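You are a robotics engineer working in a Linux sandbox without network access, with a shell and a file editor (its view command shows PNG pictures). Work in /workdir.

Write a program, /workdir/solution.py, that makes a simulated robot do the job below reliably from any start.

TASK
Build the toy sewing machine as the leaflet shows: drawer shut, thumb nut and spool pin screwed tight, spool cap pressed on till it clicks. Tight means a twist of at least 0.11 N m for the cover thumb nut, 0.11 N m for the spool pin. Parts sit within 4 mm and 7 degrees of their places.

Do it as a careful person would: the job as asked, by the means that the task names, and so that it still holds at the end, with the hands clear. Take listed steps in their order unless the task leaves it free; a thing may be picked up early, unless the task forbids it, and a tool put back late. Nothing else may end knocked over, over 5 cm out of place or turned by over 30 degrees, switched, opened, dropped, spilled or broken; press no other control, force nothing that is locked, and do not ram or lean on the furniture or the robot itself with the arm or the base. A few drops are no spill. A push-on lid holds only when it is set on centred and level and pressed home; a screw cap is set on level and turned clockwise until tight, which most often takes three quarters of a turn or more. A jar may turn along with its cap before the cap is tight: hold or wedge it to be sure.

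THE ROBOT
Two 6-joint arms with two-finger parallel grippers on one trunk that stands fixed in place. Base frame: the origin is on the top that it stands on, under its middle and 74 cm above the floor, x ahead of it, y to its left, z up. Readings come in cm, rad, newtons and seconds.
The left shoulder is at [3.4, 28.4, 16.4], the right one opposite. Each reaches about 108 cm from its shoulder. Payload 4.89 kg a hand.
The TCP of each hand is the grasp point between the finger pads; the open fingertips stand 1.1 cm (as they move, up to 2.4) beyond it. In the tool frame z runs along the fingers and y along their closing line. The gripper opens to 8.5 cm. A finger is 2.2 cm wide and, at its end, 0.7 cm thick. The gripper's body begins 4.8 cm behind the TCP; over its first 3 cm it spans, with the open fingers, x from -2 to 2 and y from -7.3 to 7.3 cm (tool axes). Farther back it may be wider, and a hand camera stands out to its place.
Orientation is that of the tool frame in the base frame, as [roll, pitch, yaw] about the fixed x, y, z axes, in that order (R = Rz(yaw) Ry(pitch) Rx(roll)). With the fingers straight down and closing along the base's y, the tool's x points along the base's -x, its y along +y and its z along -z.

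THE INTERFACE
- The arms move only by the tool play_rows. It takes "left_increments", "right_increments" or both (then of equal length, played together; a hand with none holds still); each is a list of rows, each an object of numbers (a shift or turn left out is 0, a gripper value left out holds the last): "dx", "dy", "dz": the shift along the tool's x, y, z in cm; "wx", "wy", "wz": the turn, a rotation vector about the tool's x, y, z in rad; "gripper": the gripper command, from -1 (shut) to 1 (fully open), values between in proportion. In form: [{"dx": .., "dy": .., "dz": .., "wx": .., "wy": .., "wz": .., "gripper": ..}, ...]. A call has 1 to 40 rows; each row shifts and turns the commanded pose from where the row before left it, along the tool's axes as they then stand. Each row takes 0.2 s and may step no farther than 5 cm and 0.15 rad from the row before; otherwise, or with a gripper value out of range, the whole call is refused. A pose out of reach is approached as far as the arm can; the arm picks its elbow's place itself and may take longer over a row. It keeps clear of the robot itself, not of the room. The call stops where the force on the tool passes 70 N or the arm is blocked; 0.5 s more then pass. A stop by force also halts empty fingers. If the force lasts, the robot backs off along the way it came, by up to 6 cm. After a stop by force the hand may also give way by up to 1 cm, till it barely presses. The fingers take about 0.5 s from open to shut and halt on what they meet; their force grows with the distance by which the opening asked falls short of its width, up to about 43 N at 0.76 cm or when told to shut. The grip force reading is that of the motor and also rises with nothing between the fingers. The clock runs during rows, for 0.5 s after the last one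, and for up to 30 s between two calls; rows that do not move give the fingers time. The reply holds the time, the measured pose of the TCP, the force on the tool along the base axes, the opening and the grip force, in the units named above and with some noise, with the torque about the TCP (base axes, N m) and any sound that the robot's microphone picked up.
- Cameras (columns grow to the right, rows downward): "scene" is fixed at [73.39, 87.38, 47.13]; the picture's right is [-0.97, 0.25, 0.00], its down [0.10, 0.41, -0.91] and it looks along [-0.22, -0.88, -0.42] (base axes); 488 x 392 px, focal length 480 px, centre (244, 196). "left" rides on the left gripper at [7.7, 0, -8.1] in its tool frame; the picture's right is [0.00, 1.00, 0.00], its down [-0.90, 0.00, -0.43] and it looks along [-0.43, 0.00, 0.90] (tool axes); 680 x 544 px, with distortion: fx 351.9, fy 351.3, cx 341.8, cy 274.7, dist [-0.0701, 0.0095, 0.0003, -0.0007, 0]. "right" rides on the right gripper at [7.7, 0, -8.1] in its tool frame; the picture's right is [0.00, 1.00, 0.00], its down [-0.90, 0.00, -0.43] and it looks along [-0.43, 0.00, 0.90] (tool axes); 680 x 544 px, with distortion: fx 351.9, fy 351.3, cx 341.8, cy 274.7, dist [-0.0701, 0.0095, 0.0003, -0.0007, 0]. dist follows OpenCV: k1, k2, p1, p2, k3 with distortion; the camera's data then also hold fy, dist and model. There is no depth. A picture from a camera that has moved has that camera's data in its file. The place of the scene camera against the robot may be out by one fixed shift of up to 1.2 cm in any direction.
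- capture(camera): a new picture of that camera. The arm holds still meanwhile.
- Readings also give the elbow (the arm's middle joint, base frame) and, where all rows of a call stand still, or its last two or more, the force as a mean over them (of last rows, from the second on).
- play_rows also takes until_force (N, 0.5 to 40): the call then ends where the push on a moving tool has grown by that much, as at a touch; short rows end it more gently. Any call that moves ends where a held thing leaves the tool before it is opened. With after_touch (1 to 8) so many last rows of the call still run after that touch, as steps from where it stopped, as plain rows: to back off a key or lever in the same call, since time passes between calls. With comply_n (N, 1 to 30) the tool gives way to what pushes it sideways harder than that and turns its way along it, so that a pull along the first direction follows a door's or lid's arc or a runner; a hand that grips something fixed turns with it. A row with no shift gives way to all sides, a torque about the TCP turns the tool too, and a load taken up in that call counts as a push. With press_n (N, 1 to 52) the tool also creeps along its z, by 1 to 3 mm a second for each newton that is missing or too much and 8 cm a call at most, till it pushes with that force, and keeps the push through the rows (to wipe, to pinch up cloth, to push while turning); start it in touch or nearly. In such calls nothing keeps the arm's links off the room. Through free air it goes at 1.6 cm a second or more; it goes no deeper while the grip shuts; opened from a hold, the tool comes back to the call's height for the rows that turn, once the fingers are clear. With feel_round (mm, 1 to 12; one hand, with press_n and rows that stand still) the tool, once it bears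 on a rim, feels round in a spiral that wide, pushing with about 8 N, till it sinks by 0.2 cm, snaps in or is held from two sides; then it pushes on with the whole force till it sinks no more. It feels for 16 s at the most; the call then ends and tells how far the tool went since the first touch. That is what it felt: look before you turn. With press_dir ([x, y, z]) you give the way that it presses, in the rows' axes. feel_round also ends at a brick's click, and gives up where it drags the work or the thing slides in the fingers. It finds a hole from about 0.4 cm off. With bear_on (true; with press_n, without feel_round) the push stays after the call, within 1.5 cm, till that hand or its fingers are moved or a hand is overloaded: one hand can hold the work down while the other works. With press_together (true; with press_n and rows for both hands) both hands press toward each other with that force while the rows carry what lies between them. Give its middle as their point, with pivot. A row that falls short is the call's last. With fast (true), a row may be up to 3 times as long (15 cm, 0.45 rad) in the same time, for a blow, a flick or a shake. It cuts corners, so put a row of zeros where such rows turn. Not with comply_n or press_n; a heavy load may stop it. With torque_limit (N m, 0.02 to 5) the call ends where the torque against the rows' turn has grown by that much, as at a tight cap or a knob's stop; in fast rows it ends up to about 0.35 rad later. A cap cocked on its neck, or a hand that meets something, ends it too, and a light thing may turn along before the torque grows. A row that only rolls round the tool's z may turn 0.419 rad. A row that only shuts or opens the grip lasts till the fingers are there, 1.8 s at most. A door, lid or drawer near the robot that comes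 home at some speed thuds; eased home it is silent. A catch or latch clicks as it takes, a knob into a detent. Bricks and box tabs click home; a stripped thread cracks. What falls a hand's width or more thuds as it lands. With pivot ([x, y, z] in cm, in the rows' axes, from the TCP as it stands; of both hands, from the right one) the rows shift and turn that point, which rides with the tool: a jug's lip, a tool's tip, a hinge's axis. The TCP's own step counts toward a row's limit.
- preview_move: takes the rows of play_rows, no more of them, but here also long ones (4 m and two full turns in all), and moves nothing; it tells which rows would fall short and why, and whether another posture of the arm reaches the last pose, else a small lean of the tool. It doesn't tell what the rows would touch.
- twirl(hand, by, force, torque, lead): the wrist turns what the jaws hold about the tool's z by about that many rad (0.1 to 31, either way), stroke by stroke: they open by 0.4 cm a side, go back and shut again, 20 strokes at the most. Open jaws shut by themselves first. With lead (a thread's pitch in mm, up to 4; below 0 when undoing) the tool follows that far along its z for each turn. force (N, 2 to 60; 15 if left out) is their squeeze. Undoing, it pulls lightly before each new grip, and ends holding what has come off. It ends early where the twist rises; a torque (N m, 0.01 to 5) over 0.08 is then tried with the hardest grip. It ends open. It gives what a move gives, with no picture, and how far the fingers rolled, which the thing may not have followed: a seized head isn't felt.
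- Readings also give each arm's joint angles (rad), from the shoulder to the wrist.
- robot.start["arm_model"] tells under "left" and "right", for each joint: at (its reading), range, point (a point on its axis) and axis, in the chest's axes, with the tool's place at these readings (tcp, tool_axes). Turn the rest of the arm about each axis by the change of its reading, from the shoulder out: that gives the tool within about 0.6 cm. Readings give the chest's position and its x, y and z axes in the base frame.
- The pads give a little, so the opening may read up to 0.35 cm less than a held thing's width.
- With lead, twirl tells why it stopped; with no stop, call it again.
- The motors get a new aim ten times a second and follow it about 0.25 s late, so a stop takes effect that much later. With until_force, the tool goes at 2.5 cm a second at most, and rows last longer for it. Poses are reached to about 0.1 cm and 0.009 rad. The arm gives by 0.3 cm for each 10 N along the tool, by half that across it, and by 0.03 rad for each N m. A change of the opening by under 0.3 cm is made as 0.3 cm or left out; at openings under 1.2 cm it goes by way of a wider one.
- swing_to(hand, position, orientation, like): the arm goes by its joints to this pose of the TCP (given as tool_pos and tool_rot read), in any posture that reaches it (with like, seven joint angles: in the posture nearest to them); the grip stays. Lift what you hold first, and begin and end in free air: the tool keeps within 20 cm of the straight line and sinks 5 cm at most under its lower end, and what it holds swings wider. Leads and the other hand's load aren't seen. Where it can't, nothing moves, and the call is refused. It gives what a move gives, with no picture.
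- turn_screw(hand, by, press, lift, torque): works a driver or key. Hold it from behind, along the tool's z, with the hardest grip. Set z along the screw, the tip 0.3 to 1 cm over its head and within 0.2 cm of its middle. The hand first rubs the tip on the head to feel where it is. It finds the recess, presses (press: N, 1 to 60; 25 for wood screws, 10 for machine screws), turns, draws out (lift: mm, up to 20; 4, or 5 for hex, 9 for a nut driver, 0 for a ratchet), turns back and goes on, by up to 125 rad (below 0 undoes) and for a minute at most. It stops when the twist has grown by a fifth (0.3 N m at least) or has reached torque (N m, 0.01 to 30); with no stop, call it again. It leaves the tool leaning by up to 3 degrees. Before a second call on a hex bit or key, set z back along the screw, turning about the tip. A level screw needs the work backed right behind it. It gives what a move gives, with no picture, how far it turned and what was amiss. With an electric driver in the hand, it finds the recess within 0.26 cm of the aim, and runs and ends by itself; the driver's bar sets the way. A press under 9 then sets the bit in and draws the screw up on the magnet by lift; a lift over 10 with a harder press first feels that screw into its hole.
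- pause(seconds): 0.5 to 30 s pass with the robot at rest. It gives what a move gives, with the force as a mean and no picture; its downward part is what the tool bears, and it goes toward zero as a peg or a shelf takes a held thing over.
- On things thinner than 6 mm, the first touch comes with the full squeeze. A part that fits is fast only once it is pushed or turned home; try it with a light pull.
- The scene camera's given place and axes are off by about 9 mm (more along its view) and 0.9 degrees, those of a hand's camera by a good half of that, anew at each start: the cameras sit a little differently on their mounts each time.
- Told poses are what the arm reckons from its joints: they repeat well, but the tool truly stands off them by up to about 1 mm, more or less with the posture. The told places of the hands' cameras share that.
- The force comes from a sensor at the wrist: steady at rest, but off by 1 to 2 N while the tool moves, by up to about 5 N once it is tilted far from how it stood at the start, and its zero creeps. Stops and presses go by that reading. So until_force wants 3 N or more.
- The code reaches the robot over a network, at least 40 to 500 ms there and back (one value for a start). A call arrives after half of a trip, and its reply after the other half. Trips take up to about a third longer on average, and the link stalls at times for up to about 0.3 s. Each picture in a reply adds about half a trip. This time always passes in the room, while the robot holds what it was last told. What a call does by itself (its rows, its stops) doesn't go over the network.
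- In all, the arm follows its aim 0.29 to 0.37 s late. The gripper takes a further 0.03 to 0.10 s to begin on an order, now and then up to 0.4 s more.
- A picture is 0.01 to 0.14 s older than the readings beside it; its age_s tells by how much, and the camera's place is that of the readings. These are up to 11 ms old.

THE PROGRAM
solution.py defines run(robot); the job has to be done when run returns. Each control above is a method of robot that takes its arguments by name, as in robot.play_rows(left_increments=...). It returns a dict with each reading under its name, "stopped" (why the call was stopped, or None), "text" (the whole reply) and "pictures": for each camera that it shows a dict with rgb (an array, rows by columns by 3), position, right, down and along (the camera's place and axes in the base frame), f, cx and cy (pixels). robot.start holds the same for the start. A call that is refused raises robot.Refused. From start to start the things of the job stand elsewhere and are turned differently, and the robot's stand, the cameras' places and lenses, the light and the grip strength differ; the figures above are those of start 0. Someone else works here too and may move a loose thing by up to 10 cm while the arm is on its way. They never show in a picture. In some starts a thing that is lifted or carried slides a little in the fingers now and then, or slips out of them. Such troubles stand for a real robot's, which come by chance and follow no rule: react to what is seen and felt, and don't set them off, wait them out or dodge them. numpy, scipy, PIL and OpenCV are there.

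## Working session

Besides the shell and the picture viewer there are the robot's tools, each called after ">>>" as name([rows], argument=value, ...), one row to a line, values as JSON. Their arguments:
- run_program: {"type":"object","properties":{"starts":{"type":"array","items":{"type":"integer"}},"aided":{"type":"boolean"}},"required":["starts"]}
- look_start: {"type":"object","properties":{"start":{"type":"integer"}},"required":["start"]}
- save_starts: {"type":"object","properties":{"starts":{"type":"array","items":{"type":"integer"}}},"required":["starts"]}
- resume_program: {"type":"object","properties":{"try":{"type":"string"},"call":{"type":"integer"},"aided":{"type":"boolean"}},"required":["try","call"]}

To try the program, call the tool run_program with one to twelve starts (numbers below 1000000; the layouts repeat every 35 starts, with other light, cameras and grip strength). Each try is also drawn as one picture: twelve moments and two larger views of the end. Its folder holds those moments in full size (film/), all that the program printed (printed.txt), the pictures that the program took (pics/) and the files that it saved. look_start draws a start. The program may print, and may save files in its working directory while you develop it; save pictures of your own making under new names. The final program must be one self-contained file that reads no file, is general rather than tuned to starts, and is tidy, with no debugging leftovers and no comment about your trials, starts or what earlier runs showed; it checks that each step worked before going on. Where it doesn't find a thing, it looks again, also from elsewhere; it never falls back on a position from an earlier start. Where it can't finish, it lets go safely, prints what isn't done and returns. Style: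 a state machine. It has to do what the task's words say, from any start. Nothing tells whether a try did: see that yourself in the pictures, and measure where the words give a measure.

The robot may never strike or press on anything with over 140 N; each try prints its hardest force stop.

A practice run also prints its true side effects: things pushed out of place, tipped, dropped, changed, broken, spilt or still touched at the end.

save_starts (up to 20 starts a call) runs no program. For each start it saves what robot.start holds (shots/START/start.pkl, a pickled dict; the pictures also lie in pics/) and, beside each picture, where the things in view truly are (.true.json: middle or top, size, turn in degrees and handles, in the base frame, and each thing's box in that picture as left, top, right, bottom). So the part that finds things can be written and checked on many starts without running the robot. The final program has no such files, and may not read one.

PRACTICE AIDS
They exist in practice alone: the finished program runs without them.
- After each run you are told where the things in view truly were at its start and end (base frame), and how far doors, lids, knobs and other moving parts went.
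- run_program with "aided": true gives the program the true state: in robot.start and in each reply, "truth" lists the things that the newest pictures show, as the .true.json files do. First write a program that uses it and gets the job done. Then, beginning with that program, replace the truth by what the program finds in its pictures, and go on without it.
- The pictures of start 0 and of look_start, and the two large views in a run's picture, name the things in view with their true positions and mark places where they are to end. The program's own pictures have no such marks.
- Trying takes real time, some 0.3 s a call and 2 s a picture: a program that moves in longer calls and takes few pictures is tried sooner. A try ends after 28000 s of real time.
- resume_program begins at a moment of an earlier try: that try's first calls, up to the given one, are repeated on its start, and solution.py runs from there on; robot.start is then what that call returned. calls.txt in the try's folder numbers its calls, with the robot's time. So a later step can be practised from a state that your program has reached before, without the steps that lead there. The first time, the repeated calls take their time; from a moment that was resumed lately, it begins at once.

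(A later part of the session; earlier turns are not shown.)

```bash
cd /workdir && ls && ls dev dev/src runs && cat dev/src/10_geometry.py
```

```text
dev
pics
runs
shots
solution.py
start0
tab.py
tmp
dev:
ba.py
dump.py
fit9.py
lib.py
mont.py
ortho.py
src
tab2.py
xbase.py

dev/src:
10_geometry.py
20_kit.py
30_vision.py
40_hand.py

runs:
002_start1
004_start0
005_start9
006_start1
007_start1
"""Build the toy sewing machine with two arms.

Every thing on the table has a small solid model.  The models are found in the
hand cameras' pictures by their colours, fitted by their edges, and then serve
to plan grips and ways that touch nothing else.  A state machine (class Job)
takes the parts through the leaflet's steps and checks each of them.

Lengths are in cm and angles in rad.  A pose is a 4 x 4 matrix.
"""
import functools
import itertools
from dataclasses import dataclass, field

import cv2
import numpy as np
from scipy import ndimage
from scipy.spatial.transform import Rotation

# ------------------------------------------------------------------ geometry

EX, EY, EZ = np.eye(3)


def rot(vector):
    """Rotation matrices for rotation vectors."""
    return Rotation.from_rotvec(vector).as_matrix()


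def rotvec(matrix):
    return Rotation.from_matrix(matrix).as_rotvec()


def pose(place=(0, 0, 0), axes=np.eye(3)):
    place, axes = np.asarray(place, float), np.asarray(axes, float)
    out = np.zeros(np.broadcast_shapes(place.shape[:-1], axes.shape[:-2]) + (4, 4))
    out[..., :3, :3], out[..., :3, 3], out[..., 3, 3] = axes, place, 1
    return out


def inv(frames):
    return np.linalg.inv(frames)


def put(frames, points):
    """Points of a frame, or of several frames, in the outer frame."""
    return points @ np.swapaxes(frames[..., :3, :3], -1, -2) + frames[..., None, :3, 3]


def shifted(frames, by):
    return pose(by) @ frames


def nudged(frames, twist):
    """Frames shifted by twist[:3] and turned about their origins by twist[3:]."""
    return pose(frames[..., :3, 3] + twist[..., :3], rot(twist[..., 3:]) @ frames[..., :3, :3])


def twist_between(a, b):
    return np.r_[b[:3, 3] - a[:3, 3], rotvec(b[:3, :3] @ a[:3, :3].T)]


def norm(v):
    return np.sqrt(np.einsum('...i,...i', v, v))


def dot(a, b):
    return np.einsum('...i,...i', a, b)


def unit(v):
    return v / (norm(v)[..., None] + 1e-12)


def swing(a, b):
    """The least rotation that takes direction a to direction b."""
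    axis = np.cross(a, b)
    if norm(axis) < 1e-9:
        axis = 1e-9 * np.cross(a, np.eye(3)[np.argmin(np.abs(a))])
    return rot(axis / norm(axis) * np.arctan2(norm(axis), a @ b))


def spread(lo, hi, step):
    """Evenly spaced values from lo to hi, both included."""
    return np.linspace(lo, hi, int(np.ceil(abs(hi - lo) / step - 0.013)) + 1)


def middles(lo, hi, step):
    ends = np.linspace(lo, hi, max(1, int(abs(hi - lo) / step + 0.513)) + 1)
    return (ends[1:] + ends[:-1]) / 2


def ring(count):
    angles = np.arange(count) * 2 * np.pi / count
    return np.c_[np.cos(angles), np.sin(angles), np.zeros(count)]


def grid(*axes):
    return np.stack(np.meshgrid(*axes, indexing='ij'), -1).reshape(-1, len(axes))


@dataclass
class Box:
    """A block, or with no paint a recess, by its spans along x, y and z."""
    x: tuple
    y: tuple
    z: tuple
    paint: str = None

    @property
    def ends(self):
        return np.sort(np.array([self.x, self.y, self.z], float)).T


@dataclass
class Turned:
    """A turned piece along z: (radius, z, paint from here on), bottom to top."""
    profile: list
    at: tuple = (0, 0)


@dataclass
class Hole:
    """The mouth of a bore."""
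    at: tuple
    facing: np.ndarray
    radius: float


def peg(x, y, radius, foot, top, paint, bevel=0.0):
    tip = [(radius, top - bevel, paint)] + [(radius - bevel, top, paint)] * (bevel > 0)
    return Turned([(0, foot, paint), (radius, foot, paint), *tip, (0, top, paint)], (x, y))


class Shape:
    """A rigid model: solids for clearance and hiding, edges and skin for seeing."""

    def __init__(self, *pieces, step=0.3):
        self.pieces, self.step = pieces, step
        solids = []
        for piece in pieces:
            if isinstance(piece, Box) and piece.paint:
                solids.append([*piece.ends.mean(0), *np.ptp(piece.ends, axis=0) / 2, 0])
            elif isinstance(piece, Turned):
                for (r0, z0, _), (r1, z1, _) in itertools.pairwise(piece.profile):
                    if z1 > z0 and min(r0, r1) > 0:
                        solids.append([*piece.at, (z0 + z1) / 2, *[min(r0, r1)] * 2, (z1 - z0) / 2, 1])
        solids = np.array(solids, np.float32)
        self.mid, self.half, self.round = solids[:, :3], solids[:, 3:6], solids[:, 6] > 0
        self.lo, self.hi = (self.mid - self.half).min(0), (self.mid + self.half).max(0)
        self.centre, self.reach = (self.lo + self.hi) / 2.0, norm(self.hi - self.lo) / 2
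        self._edges, self._limbs, self._skin = [np.zeros((0, 13))], [np.zeros((0, 5))], []
        for piece in pieces:
            {Box: self._add_box, Turned: self._add_turned, Hole: self._add_hole}[type(piece)](piece)
        self.edges, self.limbs = np.vstack(self._edges), np.vstack(self._limbs)
        skin = np.vstack(self._skin)
        skin = skin[self.distance(skin[:, :3] + 0.03 * skin[:, 3:6]) > 0]
        self.skin, self.normals, self.paints = skin[:, :3], skin[:, 3:6], skin[:, 6].astype(int)

    @staticmethod
    def _table(points, *columns):
        wide = [np.broadcast_to(c, (len(points), np.shape(c)[-1] if np.ndim(c) else 1)) for c in columns]
        return np.hstack([points, *wide])

    def _in_blocks(self, points):
        inside = np.zeros(len(points), bool)
        for box in self.pieces:
            if isinstance(box, Box):
                inside[((points > box.ends[0]) & (points < box.ends[1])).all(1)] = bool(box.paint)
        return inside

    def _add_box(self, box):
        ends = box.ends
        for i, j, k in ((0, 1, 2), (1, 2, 0), (2, 0, 1)):
            along, u, v = np.eye(3)[[i, j, k]]
            points = grid(middles(*ends[:, i], self.step), ends[:, j], ends[:, k]) @ [along, u, v]
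            signs = grid([-1, 1], [-1, 1])
            full = np.array([self._in_blocks(points + 0.02 * (a * u + b * v)) for a, b in signs]).T
            out = -full.astype(float) @ signs
            table = self._table(points, along, out[:, :1] * u, out[:, 1:] * v, 1)
            self._edges.append(table[full.sum(1) % 2 == 1])
            for side, level in zip((-1, 1), ends[:, i] if box.paint else ()):
                points = grid([level], spread(*ends[:, j], self.step), spread(*ends[:, k], self.step))
                self._skin.append(self._table(points @ [along, u, v], side * along, PAINTS.index(box.paint)))

    def _add_turned(self, piece):
        foot, before = np.array([*piece.at, 0.0]), None
        for (r0, z0, paint), (r1, z1, _) in itertools.pairwise(piece.profile):
            length = np.hypot(r1 - r0, z1 - z0)
            out = np.array([z1 - z0, r0 - r1]) / length
            if before:
                way = ring(self._count(r0))
                crease = paint != before[1] or out @ before[0] < 0.6
                sides = [way * n[0] + EZ * n[1] for n in (before[0], out)]
                self._edges.append(self._table(foot + way * r0 + EZ * z0, np.cross(EZ, way), *sides, crease))
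            for t in middles(0, 1, min(self.step, 0.3) / length):
                r, z = r0 + t * (r1 - r0), z0 + t * (z1 - z0)
                way = ring(self._count(r))
                self._skin.append(self._table(foot + way * r + EZ * z, way * out[0] + EZ * out[1],
                                              PAINTS.index(paint)))
                if z1 - z0 > 0.13:
                    self._limbs.append([[*piece.at, z, r, (r1 - r0) / (z1 - z0)]])
            before = out, paint

    def _add_hole(self, hole):
        way = ring(16) @ swing(EZ, hole.facing).T
        self._edges.append(self._table(hole.at + way * hole.radius, np.cross(hole.facing, way),
                                       hole.facing, hole.facing, 1))

    def _count(self, radius):
        return max(12, int(2 * np.pi * radius / self.step))

    def distance(self, points):
        """How far points of the shape's frame lie outside it."""
        x, y, z = (np.abs(points[..., i, None].astype(np.float32) - self.mid[:, i]) for i in range(3))
        x, y = (np.where(self.round, np.hypot(x, y), x) - self.half[:, 0],
                np.where(self.round, np.float32(-9), y - self.half[:, 1]))
        z -= self.half[:, 2]
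        outside = np.sqrt(np.maximum(x, 0) ** 2 + np.maximum(y, 0) ** 2 + np.maximum(z, 0) ** 2)
        return (outside + np.minimum(np.maximum(np.maximum(x, y), z), 0)).min(-1)

    def hides(self, points, eyes, grown):
        """Which lines of sight, given in the shape's frame, pass through it."""
        sight = unit(eyes - points)
        ahead = np.maximum(dot(self.centre - points, sight), 0)
        hidden = norm(points + ahead[:, None] * sight - self.centre) < self.reach + 2 * abs(grown)
        start = points[hidden].astype(np.float32).T[..., None] - self.mid.T[:, None]
        way = sight[hidden].astype(np.float32).T[..., None] + np.float32(1e-9)
        half = np.maximum(self.half + np.float32(grown), 0).T
        mid, span = -start / way, half[:, None] / np.abs(way)
        enter, leave = (mid - span).max(0), (mid + span).min(0)
        if self.round.any():
            flat = way[0] ** 2 + way[1] ** 2
            mid = -(start[0] * way[0] + start[1] * way[1]) / flat
            span = np.sqrt(np.maximum(mid ** 2 - (start[0] ** 2 + start[1] ** 2 - half[0] ** 2) / flat, 0))
            enter = np.where(self.round, np.maximum(enter, mid - span), enter)
            leave = np.where(self.round, np.minimum(leave, mid + span), leave)
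        far = norm(eyes - points)[hidden, None] - 2.5
        hidden[hidden] = (np.minimum(leave, far) > np.maximum(enter, 0)).any(1)
        return hidden

    def outline(self, eyes):
        """Edge points seen from eyes: (which eye, which sample, point, tangent)."""
        point, tangent, side_a, side_b, crease = np.split(self.edges, [3, 6, 9, 12], axis=1)
        a, b = (eyes @ side.T > dot(point, side) for side in (side_a, side_b))
        eye, sample = np.nonzero((a ^ b) | (a & (crease.T > 0)))
        found = [(eye, sample, point[sample], tangent[sample])]
        axis, radius, slope = self.limbs[:, :3], self.limbs[:, 3], self.limbs[:, 4]
        rel = eyes[:, None] - axis
        cosine = (radius + slope * rel[..., 2]) / (np.hypot(rel[..., 0], rel[..., 1]) + 1e-9)
        eye, sample = np.nonzero(np.abs(cosine) < 0.9)
        for n, side in enumerate((-1, 1)):
            angle = np.arctan2(rel[eye, sample, 1], rel[eye, sample, 0]) + side * np.arccos(cosine[eye, sample])
            way = np.c_[np.cos(angle), np.sin(angle), 0 * angle]
            found.append((eye, len(point) + 2 * sample + n, axis[sample] + way * radius[sample, None],
                          unit(way * slope[sample, None] + EZ)))
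        eye, sample, point, tangent = map(np.concatenate, zip(*found))
        seen = ~self.hides(point, eyes[eye], -0.03)
        return eye[seen], sample[seen], point[seen], tangent[seen]


@dataclass(eq=False)
class Body:
    """A shape at a pose."""
    shape: Shape
    pose: np.ndarray

    @property
    def centre(self):
        return put(self.pose, self.shape.centre[None])[0]

    @property
    def skin(self):
        return put(self.pose, self.shape.skin)

    def distance(self, points, limit):
        """How far points lie outside the body, counted up to limit."""
        local = (points - self.pose[:3, 3]) @ self.pose[:3, :3]
        near = ((local > self.shape.lo - limit) & (local < self.shape.hi + limit)).all(-1)
        out = np.full(points.shape[:-1], float(limit))
        out[near] = np.minimum(self.shape.distance(local[near]), limit)
        return out

    def hides(self, points, eye, grown=-0.04):
        back = inv(self.pose)
        return self.shape.hides(put(back, points), put(back, eye[None]), grown)
```

```bash
cd /workdir && cat dev/src/20_kit.py dev/src/30_vision.py
```

```text
# ------------------------------------------------------------------- the kit

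PAINTS = ['mat', 'wood', 'pink', 'red', 'brass', 'brown', 'cream', 'steel', 'blue', 'yellow', 'dark']

# The base's x points to its drawer side, its y to the pillar's end.
BASE = Shape(
    Box((-6, 6), (-11, 11), (0, 1.7), 'wood'),
    Box((-6, 6), (-11, -9.35), (1.7, 3.2), 'wood'),
    Box((-6, 6), (-4.65, 11), (1.7, 3.2), 'wood'),
    Box((0.2, 6), (-2.05, 3.05), (0.5, 2.7)),
    peg(0, -7, 0.25, 1.7, 3.1, 'steel', 0.08),
    peg(0, -10.1, 0.3, 3.2, 4.0, 'steel', 0.1),
    peg(0, -3.9, 0.3, 3.2, 4.0, 'steel', 0.1),
    peg(-4.1, 0.5, 0.4, 3.2, 4.1, 'wood', 0.1),
    peg(4.3, 0.5, 0.6, 3.2, 4.8, 'wood', 0.1),
    peg(0.8, 8.3, 0.4, 3.2, 4.0, 'wood', 0.1),
    peg(-1, 6, 0.3, 3.2, 15.5, 'steel', 0.08), step=0.5)

MAT = Shape(Box((-14.7, 14.7), (-37, 37), (0, 1), 'mat'), step=1.5)
LEAFLET = Shape(Box((-0.4, 0), (-21, 21), (0, 30), 'cream'), step=1.5)

SHAPES = {
    'bobbin': Shape(Turned([
        (0, 0, 'dark'), (0.3, 0, 'steel'), (1.0, 0, 'steel'), (1.0, 0.15, 'steel'), (0.93, 0.15, 'red'),
        (0.93, 1.05, 'steel'), (1.0, 1.05, 'steel'), (1.0, 1.2, 'steel'), (0.3, 1.2, 'dark'),
        (0, 1.2, '')]), step=0.22),
    'drawer': Shape(
        Box((-2.45, 2.45), (0, 2), (-5.8, 0), 'brown'),
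        Box((-2.15, 2.15), (0.3, 2), (-5.5, -0.3)),
        Turned([(0, 0, 'brass'), (0.33, 0, 'brass'), (0.33, 0.7, 'brass'), (0.65, 0.7, 'brass'),
                (0.65, 1.55, 'brass'), (0.5, 1.7, 'brass'), (0, 1.7, '')], (0, 1)), step=0.35),
    'plate': Shape(
        Box((-2.4, 2.4), (-3.8, 3.8), (0, 0.9), 'steel'),
        *[Hole((0, y, z), way, 0.36) for y in (-3.1, 3.1) for z, way in ((0, -EZ), (0.9, EZ))], step=0.4),
    'pincushion': Shape(Turned([
        (0, 0, 'dark'), (0.46, 0, 'wood'), (1.6, 0, 'wood'), (1.6, 1.4, 'red'), (1.45, 1.42, 'red'),
        (1.62, 2.05, 'red'), (1.35, 2.6, 'red'), (0.8, 2.92, 'red'), (0, 3, '')])),
    'thimble': Shape(Turned([
        (0, 0, 'dark'), (0.67, 0, 'brass'), (0.95, 0, 'brass'), (0.95, 0.25, 'brass'), (0.9, 0.27, 'brass'),
        (0.88, 1.8, 'brass'), (0.72, 2.08, 'brass'), (0.4, 2.2, 'brass'), (0, 2.2, '')]), step=0.22),
    'pillar': Shape(
        Box((-2.1, 2.1), (-2.5, 2.5), (0, 7), 'pink'),
        peg(0.8, 1.3, 0.4, 7, 7.8, 'wood', 0.1),
        Hole((-1, -1, 7), EZ, 0.36), Hole((-1, -1, 0), -EZ, 0.36), Hole((0.8, 1.3, 0), -EZ, 0.46),
        Hole((2.1, 0, 3.5), EX, 0.46), step=0.4),
    'knob': Shape(Turned([
        (0, -1.5, 'wood'), (0.4, -1.5, 'wood'), (0.4, 0, 'cream'), (1.4, 0, 'cream'), (1.4, 1.0, 'cream'),
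        (0.9, 1.2, 'cream'), (0.85, 1.38, 'cream'), (0.5, 1.38, 'brass'), (0, 1.5, '')]), step=0.25),
    'arm': Shape(
        Box((-2.1, 2.1), (-9.5, -4.5), (-2, 4), 'pink'),
        Box((-2.1, 2.1), (-4.5, 9.5), (0, 2.6), 'pink'),
        Box((0.34, 1.26), (-2.9, 9.5), (1.4, 2.6)),
        Box((0, 1.6), (1.95, 3.0), (1.1, 2.6)),
        peg(-1, -0.5, 0.3, 2.6, 5.1, 'steel', 0.08),
        Hole((-1, 6, 2.6), EZ, 0.36), Hole((-1, 6, 0), -EZ, 0.36), Hole((0.8, 8.3, 0), -EZ, 0.46),
        *[Hole((x, y, z), way, 0.36) for x, y in ((-0.7, -5.75), (0.7, -8.05))
          for z, way in ((-2, -EZ), (4, EZ))], step=0.45),
    'shaft': Shape(Turned([
        (0, -12.6, 'steel'), (0.4, -12.6, 'steel'), (0.4, -7.65, 'brass'), (0.7, -7.65, 'brass'),
        (0.7, -6.85, 'brass'), (0.4, -6.85, 'steel'), (0.4, 0, 'red'), (2.6, 0, 'red'), (2.8, 0.15, 'red'),
        (2.8, 1.25, 'red'), (2.5, 1.4, 'red'), (0, 1.4, '')]), step=0.35),
    'cover': Shape(
        Box((-2.1, 2.1), (-7, 7), (0, 1.4), 'cream'),
        *[Hole((-1, y, z), way, 0.36) for y in (-3, 3.5) for z, way in ((0, -EZ), (1.4, EZ))], step=0.45),
    'pin': Shape(Turned([
        (0, 0, 'dark'), (0.33, 0, 'brown'), (1.25, 0, 'brown'), (1.25, 2.1, 'brown'), (0.3, 2.1, 'steel'),
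        (0.3, 6.7, 'steel'), (0.25, 6.75, 'steel'), (0.25, 7.4, 'steel'), (0, 7.4, '')]), step=0.25),
    'nut': Shape(Turned([
        (0, 0, 'dark'), (0.33, 0, 'brass'), (1.2, 0, 'brass'), (1.2, 1.4, 'brass'), (0.33, 1.4, 'dark'),
        (0, 1.4, '')]), step=0.25),
    'needle bar': Shape(Turned([
        (0, -8.4, 'steel'), (0.3, -8.4, 'steel'), (0.3, 0, 'blue'), (0.7, 0, 'blue'), (0.7, 1.25, 'blue'),
        (0.45, 1.48, 'blue'), (0, 1.5, '')]), step=0.25),
    'presser bar': Shape(Turned([
        (0, -9.8, 'steel'), (0.3, -9.8, 'steel'), (0.3, 0, 'yellow'), (0.7, 0, 'yellow'),
        (0.7, 1.25, 'yellow'), (0.45, 1.48, 'yellow'), (0, 1.5, '')]), step=0.25),
    'spool': Shape(Turned([
        (0, 0, 'dark'), (0.36, 0, 'red'), (1.2, 0, 'wood'), (1.5, 0, 'wood'), (1.5, 0.35, 'wood'),
        (1.42, 0.35, 'red'), (1.42, 4.05, 'wood'), (1.5, 4.05, 'wood'), (1.5, 4.4, 'wood'), (1.2, 4.4, 'red'),
        (0.36, 4.4, 'dark'), (0, 4.4, '')])),
    'cap': Shape(Turned([
        (0, 0, 'dark'), (0.3, 0, 'cream'), (0.9, 0, 'cream'), (0.9, 1.1, 'cream'), (0.62, 1.4, 'cream'),
        (0, 1.4, '')]), step=0.2),
}


# ------------------------------------------------------------ fitting by edges

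class View:
    """A hand camera's picture, with the hands that may be in the way."""

    def __init__(self, picture, mount, screens):
        self.rgb, self.mount, self.screens = picture['rgb'], mount, screens
        axes = Rotation.from_matrix(np.array([picture[k] for k in ('right', 'down', 'along')]).T).as_matrix()
        self.told = pose(picture['position'], axes)
        self.trim = np.zeros(6)
        self.focal = np.array([picture['f'], picture.get('fy', picture['f'])])
        self.middle = np.array([picture['cx'], picture['cy']])
        self.lens = picture.get('dist', np.zeros(5))
        smooth = cv2.GaussianBlur(self.rgb.astype(np.float32), (0, 0), 0.7)
        gx, gy = (cv2.Sobel(smooth, -1, a, 1 - a, scale=1 / 8) for a in (1, 0))
        tensor = np.dstack([dot(gx, gx), dot(gx, gy), dot(gy, gy)])
        self.tensor = tensor / np.float32(1.5 + 4 * np.median(tensor[..., 0] + tensor[..., 2]))
        self.colours = None

    @property
    def pose(self):
        """The told pose, set right for the camera's mount and for this posture."""
        return nudged(self.told @ pose(self.mount[:3], rot(self.mount[3:])), self.trim)

    def project(self, points):
        """Pixels of points, and which of them lie in the picture."""
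        camera = self.pose
        local = (points - camera[:3, 3]) @ camera[:3, :3]
        depth = np.maximum(local[..., 2], 1e-3)
        x, y = local[..., 0] / depth, local[..., 1] / depth
        k1, k2, p1, p2, k3 = self.lens
        rr = np.minimum(x * x + y * y, 2.5)
        gain = 1 + rr * (k1 + rr * (k2 + rr * k3)) + 2 * (p1 * y + p2 * x)
        pixels = np.stack([x * gain + p2 * rr, y * gain + p1 * rr], -1) * self.focal + self.middle
        height, width = self.rgb.shape[:2]
        u, v = pixels[..., 0], pixels[..., 1]
        return pixels, (depth > 2) & (rr < 2.5) & (u > 3) & (v > 3) & (u < width - 4) & (v < height - 4)

    def sees(self, points, others=()):
        """Which points are in the picture and not behind a hand or one of the others."""
        seen = self.project(points)[1]
        eye = self.pose[:3, 3]
        if not seen.any():
            return seen
        centre = points[seen].mean(0)
        reach, way = norm(points[seen] - centre).max(), unit(eye - centre)
        for body, grown in [(b, -0.06) for b in others] + [(b, 0.04) for b in self.screens]:
            rel = body.centre - centre
            if norm(rel - way * max(rel @ way, 0)) < reach + body.shape.reach:
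                seen[seen] = ~body.hides(points[seen], eye, grown)
        return seen


def sample(image, pixels):
    """Values of an image of up to four channels between its pixels."""
    flat = pixels.reshape(-1, 2).astype(np.float32)
    padded = np.pad(flat, ((0, -len(flat) % 256 + 256), (0, 0))).reshape(-1, 256, 2)
    values = cv2.remap(image, padded, None, cv2.INTER_LINEAR, borderMode=cv2.BORDER_REPLICATE)
    return values.reshape(-1, *image.shape[2:])[:len(flat)].reshape(*pixels.shape[:-1], *image.shape[2:])


@dataclass
class Matches:
    """Model edge points and the picture's nearest edges."""
    guess: np.ndarray     # which pose the point belongs to
    sample: np.ndarray    # which of the model's samples it is
    point: np.ndarray
    slope: np.ndarray     # pixels across the edge for each cm that the point moves
    offset: np.ndarray    # pixels to the edge found
    clear: np.ndarray     # how distinct that edge is, 0 to 1

    def support(self, blur=0.9):
        return self.clear * np.exp(-0.5 * (self.offset / blur) ** 2)

    def rows(self, origin):
        return np.hstack([self.slope, np.cross(self.point - origin, self.slope)])


def match_edges(view, shape, poses, radius, others=()):
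    camera = view.pose
    eyes = np.einsum('hji,hj->hi', poses[:, :3, :3], camera[:3, 3] - poses[:, :3, 3])
    guess, which, point, tangent = shape.outline(eyes)
    point = np.einsum('nij,nj->ni', poses[guess, :3, :3], point) + poses[guess, :3, 3]
    tangent = np.einsum('nij,nj->ni', poses[guess, :3, :3], tangent)
    across = np.cross(tangent, unit(point - camera[:3, 3]))
    keep = (norm(across) > 0.25) & view.sees(point, others)
    guess, which, point, tangent, across = (a[keep] for a in (guess, which, point, tangent, unit(across)))
    pixel, ahead, aside = view.project(np.array([point, point + 0.01 * tangent, point + 0.01 * across]))[0]
    along = unit(ahead - pixel)
    normal = along[:, ::-1] * [1, -1]
    steps = np.arange(-radius - 1, radius + 2)
    tensor = sample(view.tensor, pixel[:, None] + normal[:, None] * steps[:, None])
    nx, ny = normal.T.astype(np.float32)[..., None]
    power = tensor[..., 0] * nx * nx + 2 * tensor[..., 1] * nx * ny + tensor[..., 2] * ny * ny
    power = np.maximum(power, 1e-6)
    clear = (power / (1 + power + 6 * (tensor[..., 0] + tensor[..., 2] - power)))[:, 1:-1]
    clear *= (power[:, 1:-1] >= power[:, :-2]) & (power[:, 1:-1] > power[:, 2:])
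    best = np.argmax(clear * power[:, 1:-1] ** 0.1 * np.exp(-(steps[1:-1] / radius) ** 2), 1)
    n = np.arange(len(best))
    a, b, c = (np.log(power[n, best + i]) for i in range(3))
    offset = steps[best + 1] + np.clip(0.5 * (c - a) / np.maximum(2 * b - a - c, 1e-6), -0.5, 0.5)
    slope = across * dot(aside - pixel, normal)[:, None] / 0.01
    return Matches(guess, which, point, slope, offset, clear[n, best])


def weights(matches, radius):
    return matches.clear ** 2 / (1 + (matches.offset / (0.35 * radius)) ** 2)


def refine(shape, poses, views, others=(), radii=(6, 4, 3, 2, 2), give=(1.0, 0.4)):
    """Fit several guesses at a shape's pose, each by itself.

    Gives the poses, the share of their edges that the pictures bear out, and
    how many edge points were in view.
    """
    poses = poses @ pose(shape.centre)
    back, count = pose(-shape.centre), len(poses)
    for radius in radii:
        normal = np.tile(np.diag(np.repeat(give, 3) ** -2.0) * radius ** 2, (count, 1, 1))
        pull = np.zeros((count, 6))
        for view in views:
            found = match_edges(view, shape, poses @ back, radius, others)
            rows = found.rows(poses[found.guess, :3, 3])
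            share = (found.guess == np.arange(count)[:, None]) * weights(found, radius)
            normal += (share @ (rows[:, :, None] * rows[:, None]).reshape(-1, 36)).reshape(-1, 6, 6)
            pull += share @ (rows * found.offset[:, None])
        poses = nudged(poses, np.linalg.solve(normal, pull[..., None])[..., 0])
    return (poses @ back, *edge_support(shape, poses @ back, views, others))


def edge_support(shape, poses, views, others=(), blur=0.9):
    total, seen = np.zeros((2, len(poses)))
    for view in views:
        found = match_edges(view, shape, poses, int(2 * blur + 1), others)
        total += np.bincount(found.guess, found.support(blur), len(poses))
        seen += np.bincount(found.guess, minlength=len(poses))
    return total / (seen + 5), seen


def adjust(groups, views, others=(), radii=(4, 3, 2, 2), mounts=()):
    """Fit bodies and cameras to each other.

    A group is (bodies that move as one, how far they may: shift and turn along
    the room's axes).  Each view may give a little, as the arm's true posture
    does, and the given camera mounts are set right as well.
    """
    give = [g for _, g in groups] + [[0.04] * 3 + [0.0008] * 3] * len(views)
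    give += [[0.4] * 3 + [0.01] * 3] * len(mounts)
    stiffness = np.ravel(give) ** -2.0
    state = [np.zeros(6) for _ in groups] + [v.trim for v in views] + list(mounts)
    everything = [b for bodies, _ in groups for b in bodies] + list(others)
    for radius in radii:
        normal, pull = np.diag(stiffness), -stiffness * np.ravel(state)
        for (g, (bodies, _)), (v, view) in itertools.product(enumerate(groups), enumerate(views)):
            camera = view.pose
            for body in bodies:
                found = match_edges(view, body.shape, body.pose[None], radius,
                                    [b for b in everything if b is not body])
                by_camera = -found.rows(camera[:3, 3])
                blocks = {g: found.rows(bodies[0].centre), len(groups) + v: by_camera}
                for m, mount in enumerate(mounts, len(groups) + len(views)):
                    if mount is view.mount:
                        blocks[m] = (by_camera.reshape(-1, 3) @ camera[:3, :3]).reshape(-1, 6)
                rows = np.hstack(list(blocks.values()))
                slots = np.concatenate([6 * b + np.arange(6) for b in blocks])
                weighted = rows.T * weights(found, radius) / (0.6 * radius) ** 2
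                normal[np.ix_(slots, slots)] += weighted @ rows
                pull[slots] += weighted @ found.offset
        steps = np.linalg.solve(normal, pull).reshape(-1, 6)
        for value, step in zip(state, steps):
            value += step
        for (bodies, _), step in zip(groups, steps):
            pivot = pose(bodies[0].centre)
            for body in bodies:
                body.pose = nudged(pivot, step) @ inv(pivot) @ body.pose
    return np.sqrt(np.diag(np.linalg.inv(normal))).reshape(-1, 6)[:len(groups)]
```

```bash
cd /workdir && cat dev/src/40_hand.py dev/lib.py dev/fit9.py dev/xbase.py
```

```text
# ------------------------------------------------------------ hands and arms

HANDS = ('left', 'right')
OPEN = 8.5
CAMERA_PLACE, CAMERA_LEAN = np.array([7.7, 0, -8.1]), 0.445
DOWN = np.diag([-1.0, 1, -1])


def finger_tip(gap):
    """How far the fingertips stand beyond the TCP at an opening."""
    return np.sqrt(5.75 ** 2 - (gap / 2 - 0.57) ** 2) - 3.3


def pad_boxes(gap):
    tip = finger_tip(gap)
    return [Box((-1.1, 1.1), (s * gap / 2, s * (gap / 2 + 0.75)), (tip - 3.75, tip), 'dark') for s in (-1, 1)]


def hand_shape(gap):
    return _hand_shape(round(float(gap) * 20) / 20)


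@functools.lru_cache(None)
def _hand_shape(gap):
    tip, face = finger_tip(gap), gap / 2
    links = [(0.75, face + 0.7, face + 1.35, tip - 3.8, tip - 0.6), (0.75, face, face + 2.0, tip - 4.3, tip - 3.6),
             (1.4, face + 0.2, face + 3.1, tip - 6.5, tip - 4.3), (1.4, 2.5, 5.8 + 0.33 * face, -9.6, tip - 6.5)]
    for t in (0, 0.25, 0.5, 0.75):
        y, z = (1 - t) * np.array([face + 0.75, tip - 4.45]) + t * np.array([1.32, -7.75])
        links.append((1.95, y - 0.6, y + 0.6, z - 0.9, z + 0.6))
    boxes = [Box((-x, x), (s * y0, s * y1), (z0, z1), 'dark') for x, y0, y1, z0, z1 in links for s in (-1, 1)]
    return Shape(*pad_boxes(gap), *boxes,
                 Box((-2, 2), (-3.8, 3.8), (-8.2, -6.2), 'dark'), peg(0, 0, 3.85, -16, -7.9, 'dark'),
                 Box((-5.9, -3), (-1.9, 1.9), (-12.2, -7.8), 'dark'),
                 Box((3, 7), (-0.8, 0.8), (-12.6, -9.4), 'dark'),
                 Box((6.4, 10.2), (-1.6, 1.6), (-11.3, -7.5), 'dark'), step=0.55)


def aimed(eye, target, heading, above=0.0):
    """Tool poses whose camera, at eye, has target that far above the picture's middle.

    The fingers lie on the side that heading points to.
    """
    along = unit(np.asarray(target, float) - eye)
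    right = unit(np.cross(heading, along))
    axes = np.stack([np.cross(right, along), right, along], -1) @ rot(EY * (CAMERA_LEAN - above))
    return pose(eye, axes) @ pose(-CAMERA_PLACE)


class Arm:
    """Joint angles and the room that an arm takes, for its elbow-up posture."""

    RADII = np.repeat([5.7, 6.3, 4.6, 4.4, 4.2, 4.2], [10, 3, 10, 4, 4, 5])

    def __init__(self, model, chest):
        self.side = np.sign(model['point'][0][1])
        self.mirror = np.array([1, self.side, 1])
        points = (np.array(model['point']) + chest) * self.mirror
        across = np.array([np.sin(model['at'][0]), np.cos(model['at'][0]), 0])
        self.foot = points[0]
        self.offsets = (points[[1, 3, 5]] - self.foot) @ across
        self.upper = norm(np.cross(points[3] - points[1], across))
        self.fore = norm(points[4] - points[3])
        reach = (np.array(model['tcp']) + chest) * self.mirror - points[5]
        self.hand = abs(reach @ (model['axis'][6] * self.mirror))
        self.wrist = np.sqrt(reach @ reach - self.hand ** 2)
        self.limits = np.array(model['range'])[[0, 1, 3, 4, 5, 6]] + [0.06, -0.06]
        self.limits[2] = 0.35, 2.6
        self.limits[3] = -0.2, 3.1
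        self.limits[4] = 0.3, np.pi - 0.3

    def posture(self, tools):
        """For tool poses: joint angles, centres of the arm's balls, and which can be reached."""
        x, z = tools[:, :3, 0] * self.mirror, tools[:, :3, 2] * self.mirror
        flange = tools[:, :3, 3] * self.mirror - self.hand * z - self.foot
        away = np.hypot(flange[:, 0], flange[:, 1])
        pan = np.arcsin(np.clip(self.offsets[2] / away, -1, 1)) - np.arctan2(flange[:, 1], flange[:, 0])
        out, across = np.c_[np.cos(pan), -np.sin(pan), 0 * pan], np.c_[np.sin(pan), np.cos(pan), 0 * pan]
        link = unit(np.cross(z, across))
        wrist = flange - self.wrist * link
        far, high = dot(wrist, out), wrist[:, 2]
        cosine = (far ** 2 + high ** 2 - self.upper ** 2 - self.fore ** 2) / (2 * self.upper * self.fore)
        bend = np.arccos(np.clip(cosine, -1, 1))
        lean = np.arctan2(far, high) - np.arctan2(self.fore * np.sin(bend), self.upper + self.fore * np.cos(bend))
        joints = np.c_[pan, lean, bend, lean + bend + np.arctan2(link[:, 2], dot(link, out)),
                       np.arccos(np.clip(-dot(z, across), -1, 1)),
                       np.arctan2(dot(np.cross(link, x), z), -dot(link, x))]
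        elbow = self.upper * (out * np.sin(lean)[:, None] + EZ * np.cos(lean)[:, None])
        inner, outer, last = (across * offset for offset in self.offsets)
        links = [(inner, inner + elbow, 10), (1.1 * inner + elbow, outer + elbow, 3),
                 (outer + elbow, wrist - last + outer, 10), (wrist - 1.1 * last, wrist, 4),
                 (wrist - 2 * link, flange, 4), (flange - 2 * z, flange + 10 * z, 5)]
        balls = np.concatenate([np.linspace(a, b, n, axis=1) for a, b, n in links], 1)
        fits = ((joints > self.limits[:, 0]) & (joints < self.limits[:, 1])).all(1) & (away > 16)
        gaps = norm(balls[:, :8, None] - balls[:, None, 26:]) - self.RADII[:8, None] - self.RADII[26:]
        return joints, (balls + self.foot) * self.mirror, fits & (gaps.min((1, 2)) > 1.0)


import glob,os,sys,pickle,time,json
_d=os.path.dirname(os.path.abspath(__file__))
for _f in sorted(glob.glob(_d+'/src/*.py')): exec(compile(open(_f).read(),_f,'exec'))
np.set_printoptions(precision=3,suppress=True,linewidth=170)
def tool_pose(r,h): return pose(r[h+'_tool_pos'],Rotation.from_euler('xyz',r[h+'_tool_rot']).as_matrix())
def load_views(run,mounts=None):
    L=pickle.load(open(run+'/log.pkl','rb'))
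    mounts=mounts or {h:np.zeros(6) for h in('left','right')}
    V=[]
    for l in L:
        r=l['prev']
        V.append(View(l['pic'],mounts.get(l['cam'],np.zeros(6)),[Body(hand_shape(r[h+'_finger_gap']),tool_pose(r,h)) for h in('left','right')]))
    return L,V,mounts
def draw(view,bodies,focus=None,scale=3,size=None,others=(),label='',plain=False):
    im=np.ascontiguousarray(view.rgb[:,:,::-1])
    x0=y0=0
    if focus is not None:
        px=view.project(focus.skin)[0];c=(px.min(0)+px.max(0))/2;r=min(np.ptp(px,axis=0).max()/2*1.15+8,340)
        x0,y0=int(c[0]-r),int(c[1]-r);n=int(2*r)
        im=cv2.warpAffine(im,np.float32([[1,0,-x0],[0,1,-y0]]),(n,n))
        if size: scale=size/n
    im=cv2.resize(im,None,fx=scale,fy=scale,interpolation=cv2.INTER_CUBIC)
    for b in ([] if plain else bodies):
        m=match_edges(view,b.shape,b.pose[None],2,[o for o in list(bodies)+list(others) if o is not b])
        for p,q in zip((view.project(m.point)[0]-[x0,y0]+0.5)*scale-0.5,m.support()):
            cv2.circle(im,(int(round(p[0])),int(round(p[1]))),1 if scale>1.4 else 0,(0,255,0) if q>0.3 else (255,0,255),-1)
    cv2.putText(im,label,(3,13),0,0.45,(0,0,0),3);cv2.putText(im,label,(3,13),0,0.45,(0,255,255),1)
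    return im
def sheet(ims,cols,out='tmp/a.png'):
    H=max(i.shape[0] for i in ims);W=max(i.shape[1] for i in ims)
    M=np.zeros(((len(ims)+cols-1)//cols*H,cols*W,3),np.uint8)
    for k,i in enumerate(ims): M[k//cols*H:k//cols*H+i.shape[0],k%cols*W:k%cols*W+i.shape[1]]=i
    cv2.imwrite(out,M)
def centred(shape,c,R=np.eye(3)): return pose(c,R)@pose(-shape.centre)
def yawR(d): return rot(EZ*np.radians(d))
import sys;sys.path.insert(0,'dev')
from lib import *
RUN='runs/005_start9'
L,V,mounts=load_views(RUN,{h:np.load(f'{RUN}/he_{h}.npy') for h in('left','right')})
S=SHAPES
def B(n,c,R=np.eye(3)): return Body(S[n],centred(S[n],c,R))
DR=np.array([EY,EZ,EX]).T
W={'base':Body(BASE,pose([45.5,5,1])),'mat':Body(MAT,pose([48.8,3.5,0])),
'plate':B('plate',[59.5,-15,2.15]),'pincushion':B('pincushion',[54.8,-7.6,2.5]),'arm':Body(S['arm'],pose([38.5,-20.6,3])),
'shaft':B('shaft',[52,-19.95,4.1],swing(EZ,EY)),'cover':B('cover',[45.5,-23,1.7]),'drawer':B('drawer',[63.2,-33.8,1.8],yawR(145)@rot(-EY*0.21)@DR),
'bobbin':B('bobbin',[55.4,30.8,1.6]),'thimble':B('thimble',[63,27.4,2.1]),'pillar':B('pillar',[63.4,8.6,4.9],yawR(-121)),
'knob':B('knob',[57.4,36.5,4],rot(EY*1.62)),'needle bar':B('needle bar',[39,32.4,5.95]),'presser bar':B('presser bar',[39,37.6,6.65]),
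'spool':B('spool',[35.8,16.2,3.2]),'nut':B('nut',[49.8,23.4,1.7]),'pin':B('pin',[54.6,16.8,2.25],yawR(-119)@swing(EZ,EX)),'cap':B('cap',[54.7,8.6,1.7])}
views=V[:52]
t=time.time()
free=[1,1,1,.3,.3,.3]
adjust([([b],free if n not in('base','cover','arm') else [1,1,.01,.001,.001,.1]) for n,b in W.items() if n!='mat'],views,radii=(8,6,4,3,2,2),mounts=list(mounts.values()))
print(time.time()-t,mounts,np.std([v.trim for v in views],0))
for n,b in W.items(): print(n,b.centre,b.pose[:3,3],rotvec(b.pose[:3,:3]),edge_support(b.shape,b.pose[None],views,[o for o in W.values() if o is not b]))
pickle.dump(({n:b.pose for n,b in W.items()},mounts,[v.trim for v in V]),open('tmp/fit9.pkl','wb'))
sel=[('base',0),('base',2),('base',13),('drawer',4),('drawer',8),('plate',13),('pincushion',13),('pincushion',15),('arm',23),('shaft',24),('shaft',28),('cover',23),('bobbin',39),('bobbin',47),('thimble',47),('pillar',48),('pillar',49),('knob',41),('needle bar',39),('spool',1),('nut',41),('pin',2),('cap',51),('mat',0)]
sheet([draw(V[i],[W[n]],W[n],size=320,others=W.values(),label=f'{n} {i}') for n,i in sel],6)
import numpy as np, cv2, pickle, json, math
from scipy.spatial.transform import Rotation as Rot

def Rz(a): return Rot.from_rotvec([0,0,a]).as_matrix()
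def Ry(a): return Rot.from_rotvec([0,a,0]).as_matrix()
def Rx(a): return Rot.from_rotvec([a,0,0]).as_matrix()
DOWN=np.diag([-1.,1,-1])
CAMP=np.array([7.7,0,-8.1]); CAMA=np.array([-0.43,0,0.903])
class X:
    def __init__(s,robot):
        s.r=robot; s.last=robot.start; s.n=0; s.log=[]
    def pose(s,h):
        return np.array(s.last[h+'_tool_pos'],float), Rot.from_euler('xyz',s.last[h+'_tool_rot']).as_matrix()
    def rows(s,p0,R0,p1,R1,step=4.,ang=0.14,grip=None):
        w=Rot.from_matrix(R0.T@R1).as_rotvec()
        n=max(1,int(np.ceil(np.linalg.norm(p1-p0)/step)),int(np.ceil(np.linalg.norm(w)/ang)))
        out=[];R=R0
        for i in range(n):
            d=R.T@(p1-p0)/n
            row=dict(dx=float(d[0]),dy=float(d[1]),dz=float(d[2]),wx=float(w[0]/n),wy=float(w[1]/n),wz=float(w[2]/n))
            if grip is not None: row['gripper']=grip
            out.append(row); R=R@Rot.from_rotvec(w/n).as_matrix()
        return out
    def play(s,h,rows,**k):
        for i in range(0,len(rows),40):
            s.last=s.r.play_rows(**{h+'_increments':rows[i:i+40]},**k)
            if s.last['stopped']: print('stopped',s.last['stopped']);break
        return s.last
    def move(s,h,p,R=None,step=4.,grip=None,**k):
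        p0,R0=s.pose(h)
        if R is None: R=R0
        r=s.play(h,s.rows(p0,R0,np.array(p,float),R,step,grip=grip),**k)
        p1,R1=s.pose(h)
        print('move',h,np.round(p,2),'err',np.round(p1-p,2),np.round(Rot.from_matrix(R1@R.T).as_rotvec(),3),'t',r['time'],'F',r[h+'_wrist_force'])
        return r
    def cap(s,cam):
        r=s.r.capture(camera=cam)
        s.log.append(dict(cam=cam,pic=r['pictures'][cam],truth=r.get('truth'),read={k:v for k,v in r.items() if k not in('pictures','truth')},prev={k:v for k,v in s.last.items() if k not in('pictures','truth')}))
        return r
    def look(s,h,target,dist,R):
        p=np.array(target,float)-R@CAMA*dist-R@CAMP
        s.move(h,p,R); return s.cap(h)
    def save(s):
        pickle.dump(s.log,open('log.pkl','wb'))
```

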